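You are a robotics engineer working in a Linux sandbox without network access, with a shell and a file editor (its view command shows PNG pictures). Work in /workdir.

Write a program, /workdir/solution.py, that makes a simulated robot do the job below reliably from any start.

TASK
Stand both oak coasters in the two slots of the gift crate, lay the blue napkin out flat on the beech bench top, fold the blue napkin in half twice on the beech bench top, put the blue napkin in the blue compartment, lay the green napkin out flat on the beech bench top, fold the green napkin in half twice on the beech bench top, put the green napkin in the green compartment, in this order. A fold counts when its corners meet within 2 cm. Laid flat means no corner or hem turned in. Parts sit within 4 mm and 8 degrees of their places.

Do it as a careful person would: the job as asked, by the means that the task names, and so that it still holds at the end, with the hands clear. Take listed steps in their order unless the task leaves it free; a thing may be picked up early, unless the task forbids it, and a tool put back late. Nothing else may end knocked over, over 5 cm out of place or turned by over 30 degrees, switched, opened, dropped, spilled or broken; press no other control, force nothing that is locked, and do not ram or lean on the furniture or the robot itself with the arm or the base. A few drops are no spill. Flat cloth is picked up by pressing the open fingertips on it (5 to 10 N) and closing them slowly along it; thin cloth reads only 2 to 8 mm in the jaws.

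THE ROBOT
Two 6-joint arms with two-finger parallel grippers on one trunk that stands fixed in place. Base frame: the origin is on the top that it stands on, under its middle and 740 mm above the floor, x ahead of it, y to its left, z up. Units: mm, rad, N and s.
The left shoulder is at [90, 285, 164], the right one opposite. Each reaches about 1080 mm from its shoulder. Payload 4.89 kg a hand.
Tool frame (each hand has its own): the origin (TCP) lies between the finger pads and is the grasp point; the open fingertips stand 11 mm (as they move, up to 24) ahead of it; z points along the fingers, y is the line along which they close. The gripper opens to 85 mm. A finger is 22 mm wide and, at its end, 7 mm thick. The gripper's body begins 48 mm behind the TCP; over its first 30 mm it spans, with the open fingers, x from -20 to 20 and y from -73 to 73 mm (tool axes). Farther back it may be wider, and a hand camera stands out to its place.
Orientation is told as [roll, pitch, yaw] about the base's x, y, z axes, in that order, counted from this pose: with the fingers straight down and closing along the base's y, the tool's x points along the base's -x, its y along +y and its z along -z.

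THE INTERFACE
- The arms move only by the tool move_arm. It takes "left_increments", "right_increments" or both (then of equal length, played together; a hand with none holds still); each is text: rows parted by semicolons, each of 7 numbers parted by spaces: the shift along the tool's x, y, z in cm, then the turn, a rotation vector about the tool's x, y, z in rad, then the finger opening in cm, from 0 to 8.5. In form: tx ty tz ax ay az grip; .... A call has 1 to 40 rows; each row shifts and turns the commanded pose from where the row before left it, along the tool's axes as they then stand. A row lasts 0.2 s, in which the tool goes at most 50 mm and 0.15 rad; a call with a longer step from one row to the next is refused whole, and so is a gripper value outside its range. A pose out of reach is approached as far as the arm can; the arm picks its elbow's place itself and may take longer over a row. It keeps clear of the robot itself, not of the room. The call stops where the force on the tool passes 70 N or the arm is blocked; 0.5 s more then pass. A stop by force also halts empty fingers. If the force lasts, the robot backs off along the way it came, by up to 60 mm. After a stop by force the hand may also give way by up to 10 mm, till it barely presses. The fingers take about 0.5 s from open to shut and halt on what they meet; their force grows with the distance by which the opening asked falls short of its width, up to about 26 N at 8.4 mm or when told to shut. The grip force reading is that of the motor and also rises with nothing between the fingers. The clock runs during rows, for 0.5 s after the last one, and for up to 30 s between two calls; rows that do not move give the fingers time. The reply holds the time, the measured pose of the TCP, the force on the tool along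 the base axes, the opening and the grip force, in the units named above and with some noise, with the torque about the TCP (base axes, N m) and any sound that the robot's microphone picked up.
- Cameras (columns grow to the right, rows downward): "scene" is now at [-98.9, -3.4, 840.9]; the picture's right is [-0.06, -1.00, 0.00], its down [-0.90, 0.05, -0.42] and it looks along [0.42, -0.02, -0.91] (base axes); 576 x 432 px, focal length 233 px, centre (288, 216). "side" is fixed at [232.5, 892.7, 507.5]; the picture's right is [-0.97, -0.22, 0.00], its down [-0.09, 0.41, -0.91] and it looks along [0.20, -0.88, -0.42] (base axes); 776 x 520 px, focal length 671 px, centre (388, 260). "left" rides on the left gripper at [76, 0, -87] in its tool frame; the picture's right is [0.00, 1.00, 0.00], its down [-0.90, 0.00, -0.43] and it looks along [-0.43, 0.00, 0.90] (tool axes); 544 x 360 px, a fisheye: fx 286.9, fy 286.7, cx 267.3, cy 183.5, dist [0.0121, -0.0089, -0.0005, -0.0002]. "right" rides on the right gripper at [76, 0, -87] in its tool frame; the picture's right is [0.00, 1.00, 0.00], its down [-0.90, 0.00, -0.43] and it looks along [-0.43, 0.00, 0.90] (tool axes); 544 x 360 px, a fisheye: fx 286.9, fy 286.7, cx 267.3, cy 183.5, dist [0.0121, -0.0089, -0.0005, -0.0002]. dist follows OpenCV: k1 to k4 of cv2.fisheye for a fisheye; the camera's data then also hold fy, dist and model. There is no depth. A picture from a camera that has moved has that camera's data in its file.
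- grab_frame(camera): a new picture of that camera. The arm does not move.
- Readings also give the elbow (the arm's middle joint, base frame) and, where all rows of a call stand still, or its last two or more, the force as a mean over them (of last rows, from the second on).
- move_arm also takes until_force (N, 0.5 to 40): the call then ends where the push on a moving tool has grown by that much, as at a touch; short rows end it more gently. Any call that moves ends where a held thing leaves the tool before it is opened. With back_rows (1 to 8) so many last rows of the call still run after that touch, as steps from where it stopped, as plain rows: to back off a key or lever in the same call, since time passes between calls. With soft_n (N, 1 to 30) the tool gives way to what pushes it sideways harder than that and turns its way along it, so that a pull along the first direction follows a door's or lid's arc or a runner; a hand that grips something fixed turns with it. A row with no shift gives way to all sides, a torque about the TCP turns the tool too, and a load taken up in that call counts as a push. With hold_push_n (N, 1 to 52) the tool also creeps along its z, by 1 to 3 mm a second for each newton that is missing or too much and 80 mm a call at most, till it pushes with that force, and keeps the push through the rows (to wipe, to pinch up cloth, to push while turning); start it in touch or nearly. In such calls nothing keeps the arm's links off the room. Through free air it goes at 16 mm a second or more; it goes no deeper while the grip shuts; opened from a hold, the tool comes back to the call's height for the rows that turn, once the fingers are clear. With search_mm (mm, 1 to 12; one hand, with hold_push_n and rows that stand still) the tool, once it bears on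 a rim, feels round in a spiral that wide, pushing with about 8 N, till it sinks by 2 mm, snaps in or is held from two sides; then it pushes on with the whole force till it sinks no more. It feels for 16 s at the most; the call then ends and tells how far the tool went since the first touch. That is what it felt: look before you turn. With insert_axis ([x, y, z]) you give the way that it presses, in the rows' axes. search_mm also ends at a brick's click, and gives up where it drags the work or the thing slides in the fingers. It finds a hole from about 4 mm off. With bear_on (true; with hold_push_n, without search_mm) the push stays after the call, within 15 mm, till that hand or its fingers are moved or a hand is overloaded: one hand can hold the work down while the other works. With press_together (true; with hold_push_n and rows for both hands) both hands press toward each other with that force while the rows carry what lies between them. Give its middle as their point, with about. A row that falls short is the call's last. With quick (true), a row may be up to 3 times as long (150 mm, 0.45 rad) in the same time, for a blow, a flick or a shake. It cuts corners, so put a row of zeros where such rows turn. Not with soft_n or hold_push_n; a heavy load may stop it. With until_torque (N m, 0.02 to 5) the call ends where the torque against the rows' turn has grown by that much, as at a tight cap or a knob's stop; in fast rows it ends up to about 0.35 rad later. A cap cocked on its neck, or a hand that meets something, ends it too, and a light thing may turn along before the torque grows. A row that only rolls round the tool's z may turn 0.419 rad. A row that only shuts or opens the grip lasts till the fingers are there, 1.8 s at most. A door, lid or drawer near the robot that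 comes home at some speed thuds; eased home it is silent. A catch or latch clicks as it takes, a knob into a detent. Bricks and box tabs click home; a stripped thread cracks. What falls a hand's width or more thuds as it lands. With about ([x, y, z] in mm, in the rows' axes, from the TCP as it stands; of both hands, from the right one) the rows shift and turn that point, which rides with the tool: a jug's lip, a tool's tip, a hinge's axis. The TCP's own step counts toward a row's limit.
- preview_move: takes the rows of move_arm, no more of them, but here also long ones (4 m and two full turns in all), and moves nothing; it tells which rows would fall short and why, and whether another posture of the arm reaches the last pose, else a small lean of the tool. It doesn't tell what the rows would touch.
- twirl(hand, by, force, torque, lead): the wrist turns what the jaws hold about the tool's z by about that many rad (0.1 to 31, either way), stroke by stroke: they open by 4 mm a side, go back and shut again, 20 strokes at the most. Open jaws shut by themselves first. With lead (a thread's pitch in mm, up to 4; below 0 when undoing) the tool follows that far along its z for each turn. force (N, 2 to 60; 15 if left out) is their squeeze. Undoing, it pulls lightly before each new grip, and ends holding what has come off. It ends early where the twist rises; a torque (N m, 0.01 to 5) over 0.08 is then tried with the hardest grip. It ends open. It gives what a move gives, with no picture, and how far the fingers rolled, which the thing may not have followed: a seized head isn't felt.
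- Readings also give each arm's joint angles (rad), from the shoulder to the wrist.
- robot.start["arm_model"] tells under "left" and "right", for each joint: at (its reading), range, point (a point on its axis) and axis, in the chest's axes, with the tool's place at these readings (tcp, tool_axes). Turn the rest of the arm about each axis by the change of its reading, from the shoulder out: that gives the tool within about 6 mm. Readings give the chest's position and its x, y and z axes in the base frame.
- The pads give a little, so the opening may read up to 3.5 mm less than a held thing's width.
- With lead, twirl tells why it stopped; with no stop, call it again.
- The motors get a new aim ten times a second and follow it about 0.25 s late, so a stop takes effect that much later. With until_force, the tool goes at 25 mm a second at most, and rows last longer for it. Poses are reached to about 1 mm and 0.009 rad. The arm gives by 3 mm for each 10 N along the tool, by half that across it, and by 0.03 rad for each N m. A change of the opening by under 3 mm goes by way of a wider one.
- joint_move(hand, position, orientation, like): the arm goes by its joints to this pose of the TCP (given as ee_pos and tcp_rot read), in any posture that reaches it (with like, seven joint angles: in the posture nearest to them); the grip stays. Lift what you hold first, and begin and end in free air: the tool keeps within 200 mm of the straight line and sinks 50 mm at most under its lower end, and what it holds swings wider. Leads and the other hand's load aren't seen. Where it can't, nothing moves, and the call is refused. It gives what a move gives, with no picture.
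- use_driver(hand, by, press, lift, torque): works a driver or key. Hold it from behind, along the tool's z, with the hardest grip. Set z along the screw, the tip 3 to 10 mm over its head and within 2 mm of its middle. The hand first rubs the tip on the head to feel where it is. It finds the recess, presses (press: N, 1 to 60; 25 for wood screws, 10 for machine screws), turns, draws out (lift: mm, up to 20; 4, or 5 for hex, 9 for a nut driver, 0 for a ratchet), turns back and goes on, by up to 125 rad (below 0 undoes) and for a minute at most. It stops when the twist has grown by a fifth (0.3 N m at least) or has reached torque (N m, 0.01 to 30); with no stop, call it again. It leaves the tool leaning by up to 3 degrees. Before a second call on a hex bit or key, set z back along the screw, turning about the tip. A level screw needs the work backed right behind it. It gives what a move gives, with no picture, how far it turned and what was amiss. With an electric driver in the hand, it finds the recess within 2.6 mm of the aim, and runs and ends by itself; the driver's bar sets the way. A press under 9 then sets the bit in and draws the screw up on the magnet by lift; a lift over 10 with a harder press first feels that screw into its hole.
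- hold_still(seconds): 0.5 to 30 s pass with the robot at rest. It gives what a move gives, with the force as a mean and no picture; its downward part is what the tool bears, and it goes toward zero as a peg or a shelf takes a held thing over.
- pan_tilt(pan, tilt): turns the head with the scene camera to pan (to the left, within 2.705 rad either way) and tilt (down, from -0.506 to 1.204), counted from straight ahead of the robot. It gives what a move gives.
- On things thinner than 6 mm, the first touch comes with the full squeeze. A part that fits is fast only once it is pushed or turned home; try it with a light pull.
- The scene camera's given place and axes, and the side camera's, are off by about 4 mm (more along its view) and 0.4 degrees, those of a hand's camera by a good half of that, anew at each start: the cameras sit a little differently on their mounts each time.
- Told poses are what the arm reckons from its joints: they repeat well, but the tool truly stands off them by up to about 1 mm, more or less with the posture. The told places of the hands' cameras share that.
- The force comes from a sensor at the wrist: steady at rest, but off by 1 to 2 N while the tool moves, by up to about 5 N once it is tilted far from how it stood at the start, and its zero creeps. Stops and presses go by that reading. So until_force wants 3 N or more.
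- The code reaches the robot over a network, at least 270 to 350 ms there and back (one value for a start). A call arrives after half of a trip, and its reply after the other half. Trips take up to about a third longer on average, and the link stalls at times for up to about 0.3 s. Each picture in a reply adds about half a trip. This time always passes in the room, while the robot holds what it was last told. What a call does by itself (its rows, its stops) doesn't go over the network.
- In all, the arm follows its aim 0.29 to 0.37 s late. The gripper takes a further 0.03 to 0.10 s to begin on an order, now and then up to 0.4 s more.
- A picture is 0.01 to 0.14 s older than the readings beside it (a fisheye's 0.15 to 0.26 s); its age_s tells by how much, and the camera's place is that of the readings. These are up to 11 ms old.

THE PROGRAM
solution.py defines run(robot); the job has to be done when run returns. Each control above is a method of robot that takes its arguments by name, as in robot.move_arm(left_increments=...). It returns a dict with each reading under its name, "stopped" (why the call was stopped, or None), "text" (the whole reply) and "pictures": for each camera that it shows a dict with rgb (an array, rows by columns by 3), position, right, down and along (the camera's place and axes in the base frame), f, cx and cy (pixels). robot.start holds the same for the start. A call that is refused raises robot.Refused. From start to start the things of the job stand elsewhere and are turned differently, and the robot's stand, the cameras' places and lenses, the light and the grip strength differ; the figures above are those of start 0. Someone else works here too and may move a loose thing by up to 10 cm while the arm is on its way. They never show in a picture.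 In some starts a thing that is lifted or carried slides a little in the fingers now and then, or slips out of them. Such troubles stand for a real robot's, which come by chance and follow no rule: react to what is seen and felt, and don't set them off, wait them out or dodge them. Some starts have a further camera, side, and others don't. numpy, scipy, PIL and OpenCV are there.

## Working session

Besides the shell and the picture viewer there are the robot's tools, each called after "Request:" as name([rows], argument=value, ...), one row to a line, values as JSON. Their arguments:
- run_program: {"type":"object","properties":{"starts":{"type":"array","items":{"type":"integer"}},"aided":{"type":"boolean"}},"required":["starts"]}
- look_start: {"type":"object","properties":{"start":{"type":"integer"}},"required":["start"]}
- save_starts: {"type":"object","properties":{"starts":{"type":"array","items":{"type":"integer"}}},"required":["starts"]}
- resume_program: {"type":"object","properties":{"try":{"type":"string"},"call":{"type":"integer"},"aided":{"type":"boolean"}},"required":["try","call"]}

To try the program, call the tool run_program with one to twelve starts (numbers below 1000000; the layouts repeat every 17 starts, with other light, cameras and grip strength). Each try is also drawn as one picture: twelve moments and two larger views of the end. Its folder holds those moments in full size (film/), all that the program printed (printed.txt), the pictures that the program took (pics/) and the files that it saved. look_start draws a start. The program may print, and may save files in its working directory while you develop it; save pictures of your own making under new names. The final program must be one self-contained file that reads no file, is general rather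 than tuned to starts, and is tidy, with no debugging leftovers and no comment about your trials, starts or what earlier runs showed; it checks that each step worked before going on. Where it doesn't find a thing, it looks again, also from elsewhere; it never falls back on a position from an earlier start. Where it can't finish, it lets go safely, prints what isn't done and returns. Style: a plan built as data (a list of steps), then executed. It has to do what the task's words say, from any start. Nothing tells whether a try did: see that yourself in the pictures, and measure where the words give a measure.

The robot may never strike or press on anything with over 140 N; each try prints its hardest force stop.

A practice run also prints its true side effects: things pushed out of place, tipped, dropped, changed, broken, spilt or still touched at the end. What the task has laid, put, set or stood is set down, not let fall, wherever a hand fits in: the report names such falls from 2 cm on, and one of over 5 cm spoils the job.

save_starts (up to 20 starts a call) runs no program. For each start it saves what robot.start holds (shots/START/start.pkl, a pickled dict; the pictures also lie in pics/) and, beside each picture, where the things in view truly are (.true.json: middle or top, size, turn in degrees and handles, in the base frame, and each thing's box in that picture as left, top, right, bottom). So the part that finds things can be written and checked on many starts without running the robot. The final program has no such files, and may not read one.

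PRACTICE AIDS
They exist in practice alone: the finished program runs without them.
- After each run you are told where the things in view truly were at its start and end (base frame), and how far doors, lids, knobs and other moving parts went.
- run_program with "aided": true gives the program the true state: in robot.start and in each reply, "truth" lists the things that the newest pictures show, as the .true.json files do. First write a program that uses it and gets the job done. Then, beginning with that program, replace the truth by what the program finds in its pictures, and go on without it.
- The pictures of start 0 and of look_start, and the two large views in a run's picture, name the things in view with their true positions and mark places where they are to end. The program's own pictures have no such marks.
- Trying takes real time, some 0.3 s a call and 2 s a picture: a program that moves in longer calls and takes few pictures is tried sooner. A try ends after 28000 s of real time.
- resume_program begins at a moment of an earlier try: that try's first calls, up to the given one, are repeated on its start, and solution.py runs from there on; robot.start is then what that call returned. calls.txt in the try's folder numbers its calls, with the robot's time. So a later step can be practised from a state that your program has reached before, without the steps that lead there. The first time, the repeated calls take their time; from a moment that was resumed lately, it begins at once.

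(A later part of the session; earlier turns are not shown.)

```bash
cd /workdir && sed -n 280,318p src/napkin.py && cat src/plan.py src/dev.py src/devrun.py exp/common.py exp/e47.py
```

```text
    def set_down(self):
        """Lays whatever cloth is still held on the bench, with one hand."""
        arms = self.arms
        aloft = [hand for hand in arms.holding if arms.aim[hand].pos[2] > 70]
        holder = max(aloft, key=lambda hand: arms.aim[hand].pos[2], default=None)
        arms.holding = {holder: CLOTH_HOLD} if holder else {}
        if holder:
            arms.park([OTHER[holder]])
            way = np.array([0.0, OUTWARD[holder]])
            grip = Grip(np.array([WORK_SPOT[0], 0.0]), -way, 0.0)
            arms.route({holder: arms.aim[holder].but(z=max(arms.aim[holder].pos[2], 380))},
                       {holder: fingers_at(grip, -140 * way, 355, 0)})
            arms.move(*[{holder: fingers_at(grip, way * y, z, 0)} for y, z in ((-120, 270), (120, 8))], step=20)
            self.release([holder], way)


# ---------------------------------------------------------------- the napkins

class Napkin:
    """One napkin on its way from a heap to its compartment."""

    def __init__(self, moves, colour):
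        self.moves, self.bench, self.arms, self.colour = moves, moves.bench, moves.arms, colour
        self.side = "left" if COMPARTMENT_Y[colour] > 0 else "right"
        self.outline = None  # as last seen; None once it may have moved
        self.handled = False
        self.held_side = np.zeros(2)  # the side by which it was last laid down is a fold more often than a hem
        self.hem_lays = 0  # since it was last shaken out
        self.stretched = False  # since it was last laid down
        self.strokes = 0  # since it was last laid down
        self.misses = []  # places where a pinch caught nothing

    def look_at(self, spot):
        """The patch of its colour that is nearest to a spot, seen from above that spot."""
        hand = "left" if spot[1] > -130 else "right"
        place = np.minimum(spot + [42, 0], [560, np.inf])
        place = ARM_BASE[hand] + unit(place - ARM_BASE[hand]) * max(length(place - ARM_BASE[hand]), 300)
        self.arms.route({hand: Pose([*place, 300], turned(0, 0.15), OPEN), OTHER[hand]: parked(OTHER[hand])})
        view = self.bench.look(hand)
from coasters import *  #src
from napkin import *  #src
# ---------------------------------------------------------------- the plan

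# act is repeated until done tells so, at most tries times. Should ready no longer hold, the plan goes back by so many steps.
Step = namedtuple("Step", "text act done tries ready back", defaults=[lambda: True, 0])


def make_plan(bench, coasters, moves):
    plan = [Step("find the crate", bench.check_camera, lambda: bench.camera_checked, 3)]
    for name, slot in (("right", -SLOT_Y), ("left", SLOT_Y)):
        plan.append(Step(f"stand a coaster in the {name} slot",
                         partial(coasters.stand, slot), partial(coasters.stands_in, slot), 5))
    plan.append(Step("look the bench over", bench.note_backgrounds, lambda: len(bench.backdrops) == len(HANDS), 3))
    for colour in ("blue", "green"):
        napkin, name = Napkin(moves, colour), f"the {colour} napkin"
        plan += [Step(f"lay {name} out flat", napkin.open_up, napkin.is_flat, 30),
                 Step(f"fold {name} in half", napkin.fold_once, napkin.is_halved, 8, napkin.is_flat, 1),
                 Step(f"fold {name} in half again", napkin.fold_again, napkin.is_quartered, 10, napkin.is_halved, 2),
                 Step(f"put {name} in its compartment", napkin.stow, napkin.is_stowed, 6, napkin.is_quartered, 3)]
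    return plan


def let_go(arms, coasters, moves):
    """Sets down whatever is still held and takes both hands aside."""
    for _ in range(3):
        try:
            coasters.put_back()
            moves.set_down()
            return arms.park()
        except (Trouble, arms.robot.Refused) as trouble:
            print("While letting go:", trouble)
            log("LETGO", trouble)  #dev


def run(robot):
    arms = Arms(robot)
    bench = Bench(arms)
    coasters, moves = Coasters(bench), ClothMoves(bench)
    plan = make_plan(bench, coasters, moves)
    index, tries_left = 0, [step.tries for step in plan]
    index = dev_start(arms, bench, plan)  #dev
    while index < len(plan):
        step = plan[index]
        if arms.reply["t"] > VAR["limit"]: break  #dev
        try:
            if step.done():
                log("DONE", step.text, "t", arms.reply["t"], "call", CALLS[0])  #dev
                index += 1
            elif tries_left[index] <= 0:
                break
            elif not step.ready():
                log("BACK from", step.text, "call", CALLS[0])  #dev
                index -= step.back
            else:
                log("ACT", step.text, "t", arms.reply["t"], "call", CALLS[0])  #dev
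                step.act()
                tries_left[index] -= 1
        except (Trouble, robot.Refused) as trouble:
            print(f"Trouble at '{step.text}': {trouble}")  #final
            log("TROUBLE", step.text, trouble)  #dev
            let_go(arms, coasters, moves)
            tries_left[index] -= 1
            if tries_left[index] < 0:
                break
    let_go(arms, coasters, moves)
    print("Not done: " + "; ".join(step.text for step in plan[index:]) if index < len(plan) else "All done.")
    log("END", index, "t", arms.reply["t"])  #dev
# ---- development helpers (not part of the final program)
import os, time, json, inspect, traceback
from PIL import Image
np.set_printoptions(precision=1, suppress=True, linewidth=250)
NS, CALLS, COLOUR, VAR = [0], [0], ["blue napkin"], {}
def log(*a):
    with open("log.txt", "a") as f: print(*a, file=f)
def things(reply, name): return [t for t in reply.get("truth") or [] if t["name"] == name]
def truth(arms, name):
    return [(np.array(t["own_corners"]).astype(int).tolist(), t["lies_open"], t["top_z"]) if "own_corners" in t else (t["centre"], t.get("yaw"), t.get("tilt")) for t in things(LAST[0] or arms.reply, name)]
LAST = [None]
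def say(arms, tag, name, hands=("left", "right")):
    r = arms.reply
    s = " ".join("%s %s o%.1f f%s" % (h[0].upper(), np.round(r[h + "_ee_pos"]).astype(int).tolist(), r[h + "_opening"], np.round(r[h + "_wrist_force"]).astype(int).tolist()) for h in hands)
    log(tag, "t", r["t"], s, "TRUE", str(truth(arms, name)).replace(" ", ""))
def snap(arms, cam):
    q = arms.robot.grab_frame(camera=cam)
    NS[0] += 1
    os.makedirs("snaps", exist_ok=True)
    base = "snaps/%03d_%s_%s" % (NS[0], inspect.stack()[2].function.replace("_", ""), cam)
    p = q["pictures"][cam]
    Image.fromarray(p["rgb"]).save(base + ".png")
    d = {k: (v.tolist() if hasattr(v, "tolist") else v) for k, v in p.items() if k != "rgb"}
    d["truth"] = q.get("truth"); d["t"] = arms.reply["t"]; d["call"] = CALLS[0]; d["colour"] = COLOUR[0]
    json.dump(d, open(base + ".json", "w"))
    return View(p)
def start_no(): return int(os.getcwd().split("start")[-1].split("_")[0])
class Counting:
    def __init__(self, robot): self._r = robot
    def __getattr__(self, k):
        f = getattr(self._r, k)
        if k not in ("move_arm", "grab_frame", "pan_tilt", "hold_still"): return f
        def g(**kw):
            CALLS[0] += 1
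            LAST[0] = f(**kw)
            return LAST[0]
        return g
def shot(arms, tag, cams=("left", "right")):
    for cam in cams:
        q = arms.robot.grab_frame(camera=cam); NS[0] += 1
        base = "snaps/%03d_%s_%s" % (NS[0], tag.replace(" ", ""), cam); p = q["pictures"][cam]
        os.makedirs("snaps", exist_ok=True); Image.fromarray(p["rgb"]).save(base + ".png")
        d = {k: (v.tolist() if hasattr(v, "tolist") else v) for k, v in p.items() if k != "rgb"}
        d["truth"] = q.get("truth"); d["t"] = arms.reply["t"]; d["call"] = CALLS[0]; d["colour"] = COLOUR[0]
        json.dump(d, open(base + ".json", "w"))
ORDER = [[0, 1, 2, 3]]
def tell(arms, tag, cams=()):
    if VAR.get("shots"): shot(arms, tag, cams)
    t = things(LAST[0] or {}, COLOUR[0])
    c = np.array(t[0]["own_corners"], float)[ORDER[0]] if t else np.zeros((4, 3))
    log("T", tag, str(c.round().astype(int).tolist()).replace(" ", ""), "gap %.0f" % max(length(p - q) for p in c for q in c), "open %.1f %.1f" % (arms.opening("left"), arms.opening("right")))
def dev_start(arms, bench, plan): return 0
plain_run = run
def run(robot):
    st = start_no()
    VAR.update(limit=1100, press2=9.0, end=35.0, pin=[8.0, 14.0][st % 2],
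               tips=[[(0, 30, 0.0), (0.7, 40, np.pi / 2)], [(0, 40, np.pi / 2), (0.7, 30, 0.0)], [(0, 16, np.pi / 2), (0.7, 22, 0.0)]][st % 3])
    log(VAR)
    try: plain_run(Counting(robot))
    except Exception: log("CRASH", traceback.format_exc()[-900:]); print("crash")
def run_no(): return int(os.getcwd().split("/")[-1].split("_")[0])
def true_open(arms):
    t = truth(arms, COLOUR[0]); return t[0][1] if t else 0
def setup(robot, resumed=False):
    arms = Arms(robot); bench = Bench(arms); moves = ClothMoves(bench); coasters = Coasters(bench)
    nap = Napkin(moves, "blue")
    if resumed:
        LAST[0] = robot.start
        c = things(robot.start, "plywood gift crate")[0]
        bench.crate = Place(c["centre"][:2], 0.0); nap.handled = True
    def act(text, f, look=True):
        log("ACT", text, "napkin t", arms.reply["t"], "call", CALLS[0])
        try: f()
        except (Trouble, robot.Refused) as e:
            log("TROUBLE", e); let_go(arms, coasters, moves)
        nap.outline = None
        if look: nap.seen()
    return arms, bench, moves, nap, act
def true_corners(arms):
    return np.array(things(LAST[0], COLOUR[0])[0]["own_corners"], float)
def peek(arms, holder, tag):
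    other = OTHER[holder]; s = OUTWARD[other]; p = arms.aim[holder].fingertips()
    arms.route({other: Pose([p[0] + 70, p[1] + 170 * s, 200], turned(-1.9 * s, -0.6), OPEN)})
    shot(arms, tag, [other])
    arms.route({other: parked(other)})
def gap_now(arms):
    t = things(LAST[0], COLOUR[0])
    if not t: return -1
    c = np.array(t[0]["own_corners"], float); return max(length(p - q) for p in c for q in c)
BASE = dict(shots=True, side=20, splay=(0.12, 0.22), open2=40.0, flap=5.0, drop2=0.0, press2=8.0, lean2=0.3, land=12.0, beyond=0.0, aside=3.0,
            sweep=88.0, drop_iron=2.0, diag=0.5)
def order_corners(arms, nap):
    c = true_corners(arms); m = c.mean(0); s = OUTWARD[nap.open_hand()]
    ORDER[0] = sorted(range(4), key=lambda i: (c[i, 0] > m[0], s * c[i, 1] > s * m[1]))
def variant(st, colour="blue"):
    k = st % 12; g = int(colour == "green"); VAR.update(BASE)
    VAR.update([dict(), dict(open2=57.0, flap=-7.0, drop2=1.0), dict(open2=48.0, flap=13.5, sweep=100.0), dict(open2=36.0, flap=-10.0, drop2=1.0, sweep=70.0)][(k + 2 * g + g * (k // 4)) % 4])
    VAR.update([dict(), dict(drop_iron=0.0), dict(drop_iron=4.0)][(k // 4 + g) % 3])
def run(robot):
    st = start_no(); robot = Counting(robot)
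    arms = Arms(robot); bench = Bench(arms); moves = ClothMoves(bench); coasters = Coasters(bench)
    def act(nap, text, f, look=True):
        log("ACT", text, "napkin t", arms.reply["t"], "call", CALLS[0]); ok = True
        try: f()
        except (Trouble, robot.Refused) as e:
            log("TROUBLE", e); let_go(arms, coasters, moves); ok = False
        nap.outline = None
        if look: nap.seen()
        return ok
    try:
        variant(st); bench.check_camera(); bench.note_backgrounds()
        for colour in ("blue", "green"):
            variant(st, colour)
            log("VAR", colour, {k: v for k, v in VAR.items() if v != BASE[k]})
            nap = Napkin(moves, colour); nap.seen(); t0 = arms.reply["t"]
            while arms.reply["t"] < t0 + 230:
                act(nap, "lay", nap.open_up)
                if nap.is_flat(): log("DONE napkin"); break
            if true_open(arms) < 0.85: break
            order_corners(arms, nap); tell(arms, "flat"); log("open hand", nap.open_hand())
            act(nap, "fold", nap.fold_once); tell(arms, "halved"); log("is_halved", nap.is_halved())
            if not 0.42 < true_open(arms) < 0.58: break
            if act(nap, "fold again", nap.fold_again):
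                tell(arms, "turned")
                act(nap, "iron", nap.iron); tell(arms, "ironed")
                act(nap, "iron corner", nap.iron_corner); tell(arms, "quartered"); log("is_quartered", nap.is_quartered())
            if not 0.18 < true_open(arms) < 0.36: break
            ok = act(nap, "put", nap.stow, False); log("is_stowed", nap.is_stowed()); tell(arms, "stowed")
            if not ok: break
    except Exception: log("CRASH", traceback.format_exc()[-900:]); print("crash")
```

```bash
cd /workdir && cat src/motion.py src/bench.py
```

```text
from geo import *  #src
# ---------------------------------------------------------------- moving the arms

HANDS = ("left", "right")
OUTWARD = {"left": 1.0, "right": -1.0}
OTHER = {"left": "right", "right": "left"}
ARM_BASE = {hand: np.array([60.0, 420.0 * OUTWARD[hand]]) for hand in HANDS}
FINGERS_DOWN = np.diag([-1.0, 1.0, -1.0])
OPEN = 85.0
TIP = 24.0  # how far the shut fingertips stand ahead of the TCP


def turned(yaw=0.0, pitch=0.0, roll=0.0):
    """Tool axes for an orientation as the robot tells it."""
    return Rotation.from_euler("xyz", [roll, pitch, yaw]).as_matrix() @ FINGERS_DOWN


def turn_between(a, b):
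    return Rotation.from_matrix(a.T @ b).as_rotvec()


def tip_ahead(opening):
    """How far the fingertips stand ahead of the TCP."""
    return np.sqrt(56.8 ** 2 - (opening / 2 - 5.4) ** 2) - 32.0


def mid_yaw(hand, pos):
    """The yaw at which the last wrist joint is in the middle of its range, with the tool upright at pos."""
    reach = np.asarray(pos)[:2] - ARM_BASE[hand]
    return bearing(reach) + OUTWARD[hand] * np.arcsin(min(127.0 / length(reach), 1.0))


def ramp(rows):
    """Parts of a way, for a move that speeds up and slows down and needs so many rows at full speed."""
    speeds = np.ones(int(np.ceil(rows)) + 1)
    speeds[[0, -1]] = 0.5
    return np.cumsum(speeds) / speeds.sum()


class Pose:
    """A tool pose with a finger opening."""

    def __init__(self, pos, axes, grip):
        self.pos, self.axes, self.grip = np.array(pos, float), axes, float(grip)

    def but(self, by=0.0, z=None, axes=None, grip=None):
        new = Pose(self.pos + by, self.axes if axes is None else axes, self.grip if grip is None else grip)
        if z is not None:
            new.pos[2] = z
        return new

    def spun(self, angle):
        return self.but(axes=spin(angle) @ self.axes)

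    def toward(self, other, part):
        turn = Rotation.from_rotvec(turn_between(self.axes, other.axes) * part).as_matrix()
        return Pose(self.pos + (other.pos - self.pos) * part, self.axes @ turn,
                    self.grip + (other.grip - self.grip) * part)

    def yaw(self, hand):
        """The yaw, unwrapped to lie within the range of that hand's wrist."""
        return nearest_angle(bearing(-self.axes[:, 0]), mid_yaw(hand, self.pos))

    def fingertips(self):
        return self.pos + self.axes[:, 2] * tip_ahead(self.grip)


def parked(hand):
    return Pose([330, 290 * OUTWARD[hand], 300], turned(-0.8 * OUTWARD[hand]), OPEN)


def halfway(hand):
    """A pose between an upright tool and one that looks across to the other hand."""
    return Pose([330, 150 * OUTWARD[hand], 310], turned(-1.08 * OUTWARD[hand], -0.5), OPEN)


def rows_text(start, poses):
    rows = []
    for pose in poses:
        shift = start.axes.T @ (pose.pos - start.pos) / 10
        values = [*shift, *turn_between(start.axes, pose.axes), np.clip(pose.grip, 0, OPEN) / 10]
        rows.append(" ".join(f"{value:.5f}" for value in values))
        start = pose
    return ";".join(rows)


def straight_tracks(start, goals, step, turn):
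    """Even rows from the start poses to the goals."""
    count = int(np.ceil(max(max(length(goal.pos - start[hand].pos) / step, 1e-6,
                                length(turn_between(start[hand].axes, goal.axes)) / turn)
                            for hand, goal in goals.items())))
    return {hand: [start[hand].toward(goal, (i + 1) / count) for i in range(count)] for hand, goal in goals.items()}


def gentle_tracks(start, goals, step, turn):
    """Rows that begin and end slowly and turn each wrist the way round that its range allows."""
    ways, count = {}, 2
    for hand, goal in goals.items():
        swing = goal.yaw(hand) - start[hand].yaw(hand)
        unswung = goal.spun(-swing)
        ways[hand] = (unswung, swing)
        angle = np.hypot(swing, length(turn_between(start[hand].axes, unswung.axes)))
        count = max(count, length(goal.pos - start[hand].pos) / step, angle / turn)
    return {hand: [start[hand].toward(unswung, part).spun(swing * part) for part in ramp(count)]
            for hand, (unswung, swing) in ways.items()}


class Arms:
    """Both arms, moved by absolute poses. A leg is a dict that gives a pose for each hand that moves."""

    def __init__(self, robot):
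        self.robot, self.reply = robot, robot.start
        self.aim = {hand: self.measured(hand) for hand in HANDS}
        self.holding = {}  # for each hand that holds something, the opening below which it has lost it

    def opening(self, hand):
        return self.reply[hand + "_opening"]

    def measured(self, hand):
        roll, pitch, yaw = self.reply[hand + "_tcp_rot"]
        return Pose(self.reply[hand + "_ee_pos"], turned(yaw, pitch, roll), min(self.opening(hand), OPEN))

    def play(self, tracks, **options):
        """Sends one pose a row for each hand named; tells whether a touch that was watched for ended it."""
        count = len(next(iter(tracks.values())))
        for first in range(0, count, 40):
            part = {hand: track[first:first + 40] for hand, track in tracks.items()}
            texts = {hand + "_increments": rows_text(self.aim[hand], part[hand]) for hand in part}
            self.reply = self.robot.move_arm(**texts, **options)
            stop = self.reply["stopped"]
            for hand in part:
                aim, now = part[hand][-1], self.measured(hand)
                astray = length(now.pos - aim.pos) > 8 or length(turn_between(now.axes, aim.axes)) > 0.05
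                if astray and not stop and "hold_push_n" not in options: log("ASTRAY", hand, aim.pos, now.pos, self.reply["text"][:200])  #dev
                self.aim[hand] = now.but(grip=aim.grip) if stop or astray or "hold_push_n" in options else aim
            if stop and "until_force" not in options: log("STOP", stop)  #dev
            self.check_holds()
            if stop and "left the tool" in stop:
                done = first + int(re.search(r"\d+|$", stop).group() or 1)
                rest = [{hand: track[i] for hand, track in tracks.items()} for i in range(done, count)]
                return bool(rest) and self.move(*rest, **options)
            if stop and "until_force" not in options:
                raise Trouble(stop)
            if stop:
                return True
        return False

    def check_holds(self):
        lost = [hand for hand, least in self.holding.items() if self.opening(hand) < least]
        for hand in lost:
            del self.holding[hand]
        if lost:
            raise Trouble(f"the {lost[0]} hand lost its hold")

    def follow(self, legs, make_tracks, step, turn, options):
        hands = [hand for hand in HANDS if any(hand in leg for leg in legs)]
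        last, tracks = dict(self.aim), {hand: [] for hand in hands}
        for leg in legs:
            part = make_tracks(last, {hand: leg.get(hand, last[hand]) for hand in hands}, step, turn)
            for hand in hands:
                tracks[hand] += part[hand]
                last[hand] = part[hand][-1]
        return self.play(tracks, **options)

    def move(self, *legs, step=45.0, turn=0.14, **options):
        """Goes through the legs at an even pace of at most step mm a row."""
        return self.follow(legs, straight_tracks, step, turn, options)

    def route(self, *legs, step=45.0, turn=0.14, **options):
        """Goes through the legs and slows down at the end of each."""
        return self.follow(legs, gentle_tracks, step, turn, options)

    def park(self, hands=HANDS):
        """Opens these hands a little, lifts them clear and takes them aside."""
        eased = {hand: self.aim[hand].but(grip=max(self.opening(hand), 18)) for hand in hands}
        lifted = {hand: pose.but(z=max(pose.pos[2], 220)) for hand, pose in eased.items()}
        upright = {hand: halfway(hand) for hand in hands if self.aim[hand].axes[2, 2] > -0.8}
        self.route(eased, lifted, upright, {hand: parked(hand) for hand in hands})
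from motion import *  #src
from sight import *  #src
# ---------------------------------------------------------------- the bench

FLOOR_POINTS = grid(*[np.arange(-COMPARTMENT, COMPARTMENT + 1, 1.5)] * 2)


def hang_pose(holder, yaw=0.0):
    """Where a hand holds a napkin up for the other one."""
    return Pose([345.0, 160.0 * OUTWARD[holder], 540.0], turned(yaw), 0)


def lookout(taker):
    """From where a hand looks at the napkin that the other one holds up."""
    yaw = halfway(taker).yaw(taker)
    return Pose([*(hang_pose(OTHER[taker]).pos[:2] - 175 * heading(yaw)), 315], turned(yaw, -1.15), OPEN)


class Bench:
    """What the cameras have told of the bench and the crate."""

    def __init__(self, arms):
        self.arms = arms
        self.camera_error = np.zeros(3)  # of the left hand's camera, in its tool's axes
        self.camera_checked = False
        self.crate = self.crate_view = None
        self.obstacles = []  # low things that the fingers keep off, each a place and half its size
        self.bare_floors = {}
        self.backdrops = {}

    def look(self, camera):
        view = View(self.arms.robot.grab_frame(camera=camera)["pictures"][camera])  #final
        view = snap(self.arms, camera)  #dev
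        if camera == "left":
            view.pos -= self.arms.aim["left"].axes @ self.camera_error
        return view

    def search_crate(self):
        """The crate's rough place, as the head's camera sees it."""
        for pan in (None, 0.0, 0.5, -0.5):
            if pan is not None:
                self.arms.route({hand: parked(hand).but(grip=self.arms.aim[hand].grip) for hand in HANDS})
                self.arms.robot.pan_tilt(pan=pan, tilt=1.15)
            crate = spot_crate(self.look("scene"), Place([400, 0], 0), 400, degrees_within(180, 6))
            log("spot", crate.middle, crate.yaw, crate.score)  #dev
            if crate.score > 1.0:
                return crate
        raise Trouble("the crate is not to be seen")

    def look_at_crate(self, turn=0.0):
        """Finds the crate's exact place from above, with the left hand."""
        self.crate = self.crate or self.search_crate()
        for _ in range(4):
            guess, yaw = self.crate, self.crate.yaw + turn
            above = Pose([*(guess.middle + 15 * heading(yaw)), 200], turned(yaw), self.arms.aim["left"].grip)
            aside = parked("right").but(by=[0, min(guess.middle[1], 0), 0])
            self.arms.route({"left": above, "right": aside})
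            self.crate_view = self.look("left")
            rough = spot_crate(self.crate_view, guess, 130, degrees_within(30, 5))
            self.crate = measure_crate(self.crate_view, rough) if rough.score > 0.9 else self.search_crate()
            log("crate", self.crate.middle, "%.1f deg, scores %.2f %.2f" % (np.degrees(self.crate.yaw), rough.score, self.crate.score), "true", truth(self.arms, "plywood gift crate"))  #dev
            if rough.score > 0.9 and length(self.crate.middle - guess.middle) < 20:
                return self.crate
        raise Trouble("the crate could not be measured")

    def check_camera(self):
        """Finds how far the left hand's camera is off: its error turns with the hand, the crate does not."""
        from_behind, from_before = self.look_at_crate(-np.pi), self.look_at_crate()
        error = (from_before.middle - from_behind.middle) / 2
        log("camera error", error)  #dev
        if length(error) < 12:
            self.camera_error = self.arms.aim["left"].axes.T @ np.r_[error, 0]
            self.camera_checked = True

    def note_backgrounds(self):
        """Takes the pictures against which a napkin shows up later: in its compartment and hanging in the air."""
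        self.look_at_crate()
        self.bare_floors = {colour: self.floor_brightness(colour) for colour in COMPARTMENT_Y}
        for taker in HANDS:
            self.arms.route({OTHER[taker]: hang_pose(OTHER[taker]).but(grip=OPEN), taker: halfway(taker)},
                            {taker: lookout(taker)})
            self.backdrops[taker] = self.look(taker)
            self.arms.route({taker: halfway(taker)})
        self.arms.route({hand: parked(hand) for hand in HANDS})

    def crate_colour(self, xs, ys):
        """The colour of a part of the crate's top in the last look at it."""
        colours = self.crate_view.sample(log_colours(self.crate_view), self.crate.at(grid(xs, ys)), RIM_TOP)
        return np.median(colours, axis=(0, 1))

    def compartment(self, colour):
        return Place(self.crate.at([0, COMPARTMENT_Y[colour]]), self.crate.yaw)

    def floor_brightness(self, colour):
        points = self.compartment(colour).at(FLOOR_POINTS)
        return self.crate_view.sample(log_colours(self.crate_view)[..., 0], points, FLOOR_TOP + 4)

    def contents(self, colour):
        """The outline of what lies in a compartment, by the change from its bare floor; None if nothing does."""
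        change = cv2.GaussianBlur(self.floor_brightness(colour) - self.bare_floors[colour], (0, 0), 1.0)
        np.save("change_%s_%d" % (colour, NS[0]), change)  #dev
        mask = cv2.morphologyEx((np.abs(change) > 0.08).astype(np.uint8), cv2.MORPH_OPEN, np.ones((7, 7), np.uint8))
        found = [Outline(self.compartment(colour).at(FLOOR_POINTS[contour[:, 0, 1], contour[:, 0, 0]]))
                 for contour in contours_of(mask)]
        return max((outline for outline in found if outline.area > 2500), key=lambda o: o.area, default=None)

    def has_room(self, hand, point, yaw, opening):
        """Whether an upright hand reaches down to a point, clear of the crate's walls and of the coasters."""
        frame = Place(point, yaw)
        fingers = frame.at(grid([-13, 13], np.linspace(-1, 1, 5) * (opening / 2 + 9)))
        body = frame.at([(-100, 0), (-76, -25), (-76, 25), (-50, 0), *grid([-20, 20], [-73, -36, 0, 36, 73]).reshape(-1, 2)])
        within = any(np.abs(self.compartment(colour).local(fingers)).max() < COMPARTMENT - 5 for colour in COMPARTMENT_Y)
        return (length(point - ARM_BASE[hand]) > 262 and 85 < point[0] < 660 and length(point) > 108
                and OUTWARD[hand] * point[1] > -25 - 0.8 * point[0] and abs(yaw - mid_yaw(hand, point)) < 2.9
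                and (within or self.crate.clearance(fingers, CRATE) > 4)
                and self.crate.clearance(body, (52, 30)) > 0
                and all(place.clearance(fingers, half) > 0 for place, half in self.obstacles))
```

```bash
cd /workdir && cat src/geo.py src/sight.py
```

```text
"""Packs the gift crate: two coasters into its slots, two napkins laid out, folded twice and put away.

Lengths are in mm and angles in rad, in the robot's base frame.
"""
import re
from collections import namedtuple
from functools import partial

import cv2
import numpy as np
from scipy import ndimage
from scipy.spatial.transform import Rotation

SIDE = 250.0  # of a napkin
CRATE = np.array([90.0, 198.0])  # half its length and width
COMPARTMENT = 84.0  # half its side
COMPARTMENT_Y = {"green": 108.0, "blue": -108.0}
SLOT_Y = 12.25
RIM_TOP, FLOOR_TOP = 36.0, 6.0
COASTER_TOP = 98.0  # as it stands in its holder
WORK_SPOT = np.array([230.0, 0.0])  # the stretch of bench before the crate that both hands reach
UP = np.array([0.0, 0.0, 1.0])


class Trouble(Exception):
    """A step did not go as planned."""


# ---------------------------------------------------------------- geometry

def length(v):
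    return float(np.linalg.norm(v))


def unit(v):
    return v / max(length(v), 1e-9)


def heading(angle):
    return np.array([np.cos(angle), np.sin(angle)])


def bearing(v):
    return float(np.arctan2(v[1], v[0]))


def left_of(v):
    return np.array([-v[1], v[0]])


def cross(a, b):
    return a[..., 0] * b[..., 1] - a[..., 1] * b[..., 0]


def nearest_angle(angle, middle, period=2 * np.pi):
    return (angle - middle + period / 2) % period - period / 2 + middle


def spin(angle):
    return Rotation.from_euler("z", angle).as_matrix()


def degrees_within(most, step):
    return np.radians(np.arange(-most, most + step / 2, step))


def grid(*marks):
    return np.stack(np.meshgrid(*marks, indexing="ij"), -1)


def meeting(a, u, b, v):
    """Where the line through a along u meets that through b along v."""
    return a + u * cross(b - a, v) / (cross(u, v) or 1e-9)


def fit_line(points):
    """A point on the best line, its direction from the first point to the last, and the scatter about it."""
    middle = points.mean(0)
    _, spread, axes = np.linalg.svd(points - middle, full_matrices=False)
    return middle, axes[0] * np.sign(axes[0] @ (points[-1] - points[0]) + 1e-9), spread[-1] / np.sqrt(len(points))


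def sides(corners):
    return list(zip(corners, np.roll(corners, -1, 0)))


def side_lengths(corners):
    return np.array([length(b - a) for a, b in sides(corners)])


def facing(corners, way):
    """The corners in an order that begins with the two of the side that faces that way."""
    return np.roll(corners, -int(np.argmax([(a + b) @ way for a, b in sides(corners)])), 0)


class Place:
    """A middle and a turn on the bench; score tells how well a picture bore it out."""

    def __init__(self, middle, yaw, score=0.0):
        self.middle, self.yaw, self.score = np.array(middle, float), float(yaw), score
        self.axes = np.array([heading(yaw), left_of(heading(yaw))])

    def at(self, points):
        return self.middle + np.asarray(points, float) @ self.axes

    def local(self, points):
        return (np.asarray(points, float) - self.middle) @ self.axes.T

    def clearance(self, points, half):
        """How far the nearest of the points stays outside a box that is centred here."""
        return (np.abs(self.local(points)) - half).max(-1).min()


class View:
    """A picture with its camera's place and lens."""

    def __init__(self, picture):
        self.rgb = np.ascontiguousarray(picture["rgb"])
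        self.pos = np.array(picture["position"], float)
        u, _, vt = np.linalg.svd(np.array([picture["right"], picture["down"], picture["along"]], float))
        self.axes = u @ vt
        self.f = np.array([picture["f"], picture.get("fy", picture["f"])], float)
        self.c = np.array([picture["cx"], picture["cy"]], float)
        self.dist = np.array(picture["dist"], float) if picture.get("model") == "fisheye" else None

    def bend(self, theta):
        t2, k = theta * theta, self.dist
        return theta * (1 + t2 * (k[0] + t2 * (k[1] + t2 * (k[2] + t2 * k[3]))))

    def project(self, points):
        q = (np.asarray(points, float) - self.pos) @ self.axes.T
        if self.dist is None:
            xy = q[..., :2] / np.maximum(q[..., 2:], 1e-3)
        else:
            r = np.maximum(np.linalg.norm(q[..., :2], axis=-1, keepdims=True), 1e-9)
            xy = q[..., :2] / r * self.bend(np.minimum(np.arctan2(r, q[..., 2:]), 1.5))
        return xy * self.f + self.c

    def rays(self, pixels):
        xy = (np.asarray(pixels, float) - self.c) / self.f
        if self.dist is None:
            d = np.concatenate([xy, np.ones_like(xy[..., :1])], -1)
        else:
            r = np.maximum(np.linalg.norm(xy, axis=-1, keepdims=True), 1e-9)
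            theta = r.copy()
            for _ in range(6):
                theta += r - self.bend(theta)
            d = np.concatenate([xy / r * np.sin(theta), np.cos(theta)], -1)
        d = d @ self.axes
        return d / np.linalg.norm(d, axis=-1, keepdims=True)

    def on_level(self, pixels, z):
        """The points of the level z that these pixels show."""
        d = self.rays(pixels)
        return (self.pos + d * ((z - self.pos[2]) / np.minimum(d[..., 2:], -1e-3)))[..., :2]

    def pixels(self, points, z):
        return self.project(np.concatenate([points, np.full_like(points[..., :1], z)], -1))

    def sample(self, image, points, z):
        """An image's values at a grid of points on the level z; zero where the camera does not see them."""
        return cv2.remap(image, self.pixels(points, z).astype(np.float32), None, cv2.INTER_LINEAR)

    def blank(self, image, place, half, levels, zoom=1):
        """Clears the part of an image, enlarged by zoom, that shows a box."""
        points = place.at(grid(*[np.linspace(-h, h, 9) for h in half]).reshape(-1, 2))
        pixels = np.concatenate([self.pixels(points, z) for z in levels])
        cv2.fillConvexPoly(image, cv2.convexHull(np.round(pixels * zoom).astype(np.int32)), 0)
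from geo import *  #src
# ---------------------------------------------------------------- seeing cloth

def log_colours(view):
    """Brightness, redness and blueness as logarithms, counted from those of the bench."""
    r, g, b = cv2.split(np.log(cv2.GaussianBlur(view.rgb.astype(np.float32), (0, 0), 0.6) + 4))
    colours = np.dstack([g, r - g, b - g])
    wood = colours[(r - b > 0.35) & (r - b < 1.0) & (r - g > 0.1) & (r - g < 0.36) & (g > np.percentile(g, 40))]
    return colours - np.median(wood if len(wood) > 500 else colours.reshape(-1, 3), axis=0)


def colour_mask(view, colour, zoom=1):
    """Where a picture, enlarged by zoom, shows blue or green."""
    smooth = cv2.GaussianBlur(view.rgb.astype(np.float32), (0, 0), 0.7)
    r, g, b = cv2.split(cv2.resize(smooth, None, fx=zoom, fy=zoom, interpolation=cv2.INTER_LINEAR))
    if colour == "blue":
        mask = (b > 1.1 * r + 4) & (b > 1.03 * g + 2)
    else:
        mask = (g > r + 2) & (g > 1.12 * b + 3)
    return cv2.morphologyEx(mask.astype(np.uint8), cv2.MORPH_OPEN, np.ones((3, 3), np.uint8))


def contours_of(mask):
    contours, _ = cv2.findContours(mask, cv2.RETR_EXTERNAL, cv2.CHAIN_APPROX_NONE)
    return [contour for contour in contours if len(contour) > 40]


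# A convex corner of an outline; doubt is near 0 for a crisp right angle.
Corner = namedtuple("Corner", "index tip inward doubt")


class Outline:
    """The edge of a cloth on the bench, counter-clockwise in steps of 2 mm."""

    def __init__(self, points):
        if cross(points, np.roll(points, -1, 0)).sum() < 0:
            points = points[::-1]
        for _ in range(2):
            points = (np.roll(points, 1, 0) + points + np.roll(points, -1, 0)) / 3
        ring = np.vstack([points, points[:1]])
        way = np.r_[0, np.cumsum(np.linalg.norm(np.diff(ring, axis=0), axis=1))]
        marks = np.arange(0, way[-1], 2.0)
        self.points = np.stack([np.interp(marks, way, ring[:, k]) for k in range(2)], 1)
        self.polygon = self.points.astype(np.float32)
        moments = cv2.moments(self.polygon)
        self.area = moments["m00"]
        self.middle = np.array([moments["m10"], moments["m01"]]) / max(self.area, 1e-9)

    def stretch(self, first, last):
        count = len(self.points)
        return self.points[(first + np.arange((last - first) % count + 1)) % count]

    def depth(self, point):
        """How far a point lies inside (negative: outside)."""
        return cv2.pointPolygonTest(self.polygon, (float(point[0]), float(point[1])), True)

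    def box(self):
        """The corners, counter-clockwise, of the smallest rectangle round it."""
        corners = cv2.boxPoints(cv2.minAreaRect(self.polygon)).astype(float)
        return corners if cross(corners[1] - corners[0], corners[2] - corners[1]) > 0 else corners[::-1]

    def quad(self):
        """The corners, counter-clockwise, where lines through its four sides meet."""
        corners = self.box()
        for _ in range(2):
            lines = []
            for a, b in sides(corners):
                along, off = (self.points - a) @ (b - a) / length(b - a) ** 2, cross(unit(b - a), self.points - a)
                side = (along > 0.14) & (along < 0.86) & (off < 35)
                if side.sum() < 8:
                    return self.box()
                lines.append(fit_line(self.points[side])[:2])
            corners = np.array([meeting(*lines[k - 1], *lines[k]) for k in range(4)])
        return corners

    def tips(self):
        """The corners of its quad, each moved to where the edges beside it truly run."""
        corners, found = self.quad(), []
        for before, corner, after in zip(np.roll(corners, 1, 0), corners, np.roll(corners, -1, 0)):
            ways = np.array([unit(before - corner), unit(after - corner)])
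            local = ((self.points - corner) @ np.linalg.pinv(ways)).T
            beside = [off[(along > 8) & (along < 32) & (np.abs(off) < 13)] for off, along in (local, local[::-1])]
            found.append(corner + [np.median(offs) if len(offs) else 0.0 for offs in beside] @ ways)
        return np.array(found)

    def dents(self, corners):
        """For each side of a quad, how far the cloth falls short of it at the worst, its corners included."""
        return np.array([max(-self.depth(point) for point in np.linspace(a, b, 15)) for a, b in sides(corners)])

    def corners(self):
        p = self.points
        back, on = np.roll(p, 9, 0) - p, np.roll(p, -9, 0) - p
        angles = np.arctan2(cross(on, back), (on * back).sum(1)) % (2 * np.pi)
        sharpest = angles <= ndimage.minimum_filter1d(angles, 17, mode="wrap")
        found = []
        for i in np.nonzero(sharpest & (angles < np.radians(145)))[0]:
            a, u, rough_a = fit_line(self.stretch(i - 16, i - 3)[::-1])
            b, v, rough_b = fit_line(self.stretch(i + 3, i + 16))
            if abs(cross(u, v)) > 0.2:
                meet = meeting(a, u, b, v)
                blunt = np.linalg.norm(self.stretch(i - 4, i + 4) - meet, axis=1).min()
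                skew = abs(np.degrees(np.arccos(u @ v)) - 88)
                doubt = skew / 12 + (max(blunt - 2, 0) + 2 * (rough_a + rough_b)) / 2.5
                found.append(Corner(i, meet if blunt < 6 else p[i], unit(u + v), doubt))
        return found

    def hems(self):
        """Stretches from corner to corner that may be a whole hem, each with the doubt that it is one."""
        corners, found = self.corners(), []
        for a in corners:
            for b in corners:
                span = length(b.tip - a.tip)
                if SIDE - 55 < span < SIDE + 13:
                    bow = np.abs(cross(unit(b.tip - a.tip), self.stretch(a.index, b.index) - a.tip)).max()
                    better, worse = sorted([a.doubt, b.doubt])
                    found.append((better + min(worse, 6) / 2 + bow / 8 + max(SIDE - 5 - span, 0) / 15, a.tip, b.tip))
        return found


def patches(view, mask, colour, z):
    """Outlines of the parts of a colour mask, at twice the picture's size, that lie at height z; teal is not blue."""
    blueness, found = log_colours(view)[..., 2], []
    for contour in contours_of(mask):
        filled = cv2.drawContours(np.zeros_like(mask), [contour], 0, 1, -1)[::2, ::2] > 0
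        points = view.on_level((contour[:, 0] - 0.5) / 2, z)
        if filled.any() and np.abs(points).max() < 1200 and (colour != "blue" or np.median(blueness[filled]) > 0.41):
            found.append(Outline(points))
    return [outline for outline in found if outline.area > 2500]


def silhouette(view, backdrop, colour):
    """Where a hanging napkin may be: its colour, or, as grazing light bleaches it, a change from the backdrop."""
    rows, columns = np.indices(view.rgb.shape[:2])
    source = backdrop.project(view.pos + 1500 * view.rays(np.stack([columns, rows], -1))).astype(np.float32)
    before = cv2.remap(backdrop.rgb, source, None, cv2.INTER_LINEAR, borderMode=cv2.BORDER_REPLICATE)
    before, now = (np.log(cv2.GaussianBlur(rgb.astype(np.float32), (0, 0), 0.7) + 12) for rgb in (before, view.rgb))
    coloured = colour_mask(view, colour) > 0
    now -= np.median((now - before)[~coloured & (before.max(-1) < np.log(250))], axis=0)
    near = np.ones((3, 3), np.uint8)
    change = np.maximum(cv2.erode(before, near) - now, now - cv2.dilate(before, near)).max(-1)
    changed = (change > 0.16) & (ndimage.distance_transform_edt(~coloured) < 45)
    mask = cv2.morphologyEx((changed | coloured).astype(np.uint8), cv2.MORPH_CLOSE, np.ones((5, 7), np.uint8))
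    return cv2.dilate(mask, np.ones((3, 9), np.uint8))


def carve(shots):
    """The points that all silhouettes allow, counted from the hold and in axes that turn with the holding hand."""
    span = np.arange(-135.0, 136.0, 3.0)
    cells = grid(span, span, -np.arange(90.0, 360.0, 3.0))
    points = cells.reshape(-1, 3)
    left = np.arange(len(points))
    for view, mask, hold, yaw in shots:
        pixels = np.round(view.project(hold + points[left] @ spin(yaw).T)).astype(int)
        pixels = np.clip(pixels, 0, np.array(mask.shape[::-1]) - 1)
        left = left[mask[pixels[:, 1], pixels[:, 0]] > 0]
    solid = np.zeros(len(points), bool)
    solid[left] = True
    labels, count = ndimage.label(solid.reshape(cells.shape[:3]), np.ones((3, 3, 3)))
    return points[labels.ravel() == 1 + np.bincount(labels.ravel())[1:].argmax()] if count else points[:0]


# ---------------------------------------------------------------- seeing the crate and the coasters

def mirrored(*boxes):
    """Boxes (x, y, length, width, weight) together with their mirror images in both axes."""
    return [(sx * x, sy * y, *rest) for x, y, *rest in boxes for sx in (1, -1) for sy in (1, -1)]


FLOOR_PATTERN = [box for colour, own in (("green", np.array([1, 0])), ("blue", np.array([0, 1]))) for box in (
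    (0, COMPARTMENT_Y[colour], 150, 150, own / 150 ** 2), (0, COMPARTMENT_Y[colour], 220, 216, -own / 220 ** 2 / 2))]
BLOCK_PATTERN = mirrored((65.5, SLOT_Y, 37, 11.7, 1 / 1200), (65.5, SLOT_Y, 47, 21.7, -1 / 2830),
                         (87, 110, 6, 160, -1 / 4800), (87, 110, 14, 160, 1 / 11200))
EDGE_PATTERN = [(-2.5, 0, 86, 10, 1.6 / 860), (-2.5, 0, 98, 22, -0.6 / 860)]  # its far chamfer is out of sight


def draw_pattern(boxes, half, cell):
    """The sum of weighted boxes as an array that is centred on the origin."""
    marks = [np.arange(-n, n + 1) * cell for n in np.ceil(half / cell)]
    pattern = 0.0
    for x, y, long, wide, weight in boxes:
        cover = [np.clip((size / 2 - np.abs(m - mid)) / cell + 0.5, 0, 1)
                 for m, mid, size in zip(marks, (x, y), (long, wide))]
        pattern = pattern + np.outer(*cover)[..., None] * np.atleast_1d(weight) * cell ** 2
    return pattern.astype(np.float32)


def peak(values, index):
    """The place of a maximum between samples."""
    if not 0 < index < len(values) - 1:
        return float(index)
    before, top, after = values[index - 1:index + 2]
    return index + 0.5 * (before - after) / min(before - 2 * top + after, -1e-9)


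def match(view, image, boxes, z, guess, reach, turns, cell):
    """The place near a guess at which a pattern of boxes at height z fits an image best."""
    half = np.max([(abs(x) + long / 2, abs(y) + wide / 2) for x, y, long, wide, _ in boxes], axis=0)
    pattern = draw_pattern(boxes, half, cell)
    steps = np.ceil(np.broadcast_to(reach, 2) / cell)
    points = grid(*[np.arange(-n, n + 1) * cell for n in np.ceil(half / cell) + steps])
    found = []
    for turn in turns:
        frame = Place(guess.middle, guess.yaw + turn)
        scores = cv2.matchTemplate(view.sample(image, frame.at(points), z), pattern, cv2.TM_CCORR)
        i, j = np.unravel_index(scores.argmax(), scores.shape)
        shift = (np.array([peak(scores[:, j], i), peak(scores[i], j)]) - steps) * cell
        found.append(Place(frame.at(shift), frame.yaw, float(scores[i, j])))
    scores = np.array([place.score for place in found])
    best = found[scores.argmax()]
    turn = np.interp(peak(scores, scores.argmax()), range(len(turns)), turns)
    return Place(best.middle, guess.yaw + turn, best.score)


def spot_crate(view, guess, reach, turns):
    """The crate's rough place, by the colours of its two compartments."""
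    floors = np.dstack([colour_mask(view, colour) for colour in ("green", "blue")]).astype(np.float32)
    return match(view, floors, FLOOR_PATTERN, (RIM_TOP + FLOOR_TOP) / 2, guess, reach, turns, 5.0)


def measure_crate(view, guess):
    """The crate's exact place, by the pale blocks at the ends of its slots and by its dark rim."""
    brightness = np.clip(log_colours(view)[..., 0], -0.9, 0.0)
    rough = match(view, brightness, BLOCK_PATTERN, RIM_TOP, guess, (25, 11), degrees_within(9, 1.5), 1.5)
    return match(view, brightness, BLOCK_PATTERN, RIM_TOP, rough, 3, degrees_within(1.2, 0.4), 0.5)


def find_edge(view, likeness, guess, reach, turns):
    """The top edge of an upright coaster, given how much each pixel looks like it."""
    rough = match(view, likeness, EDGE_PATTERN, COASTER_TOP, guess, reach, turns, 2.5)
    return match(view, likeness, EDGE_PATTERN, COASTER_TOP, rough, 6, degrees_within(6, 1.5), 0.8)
```

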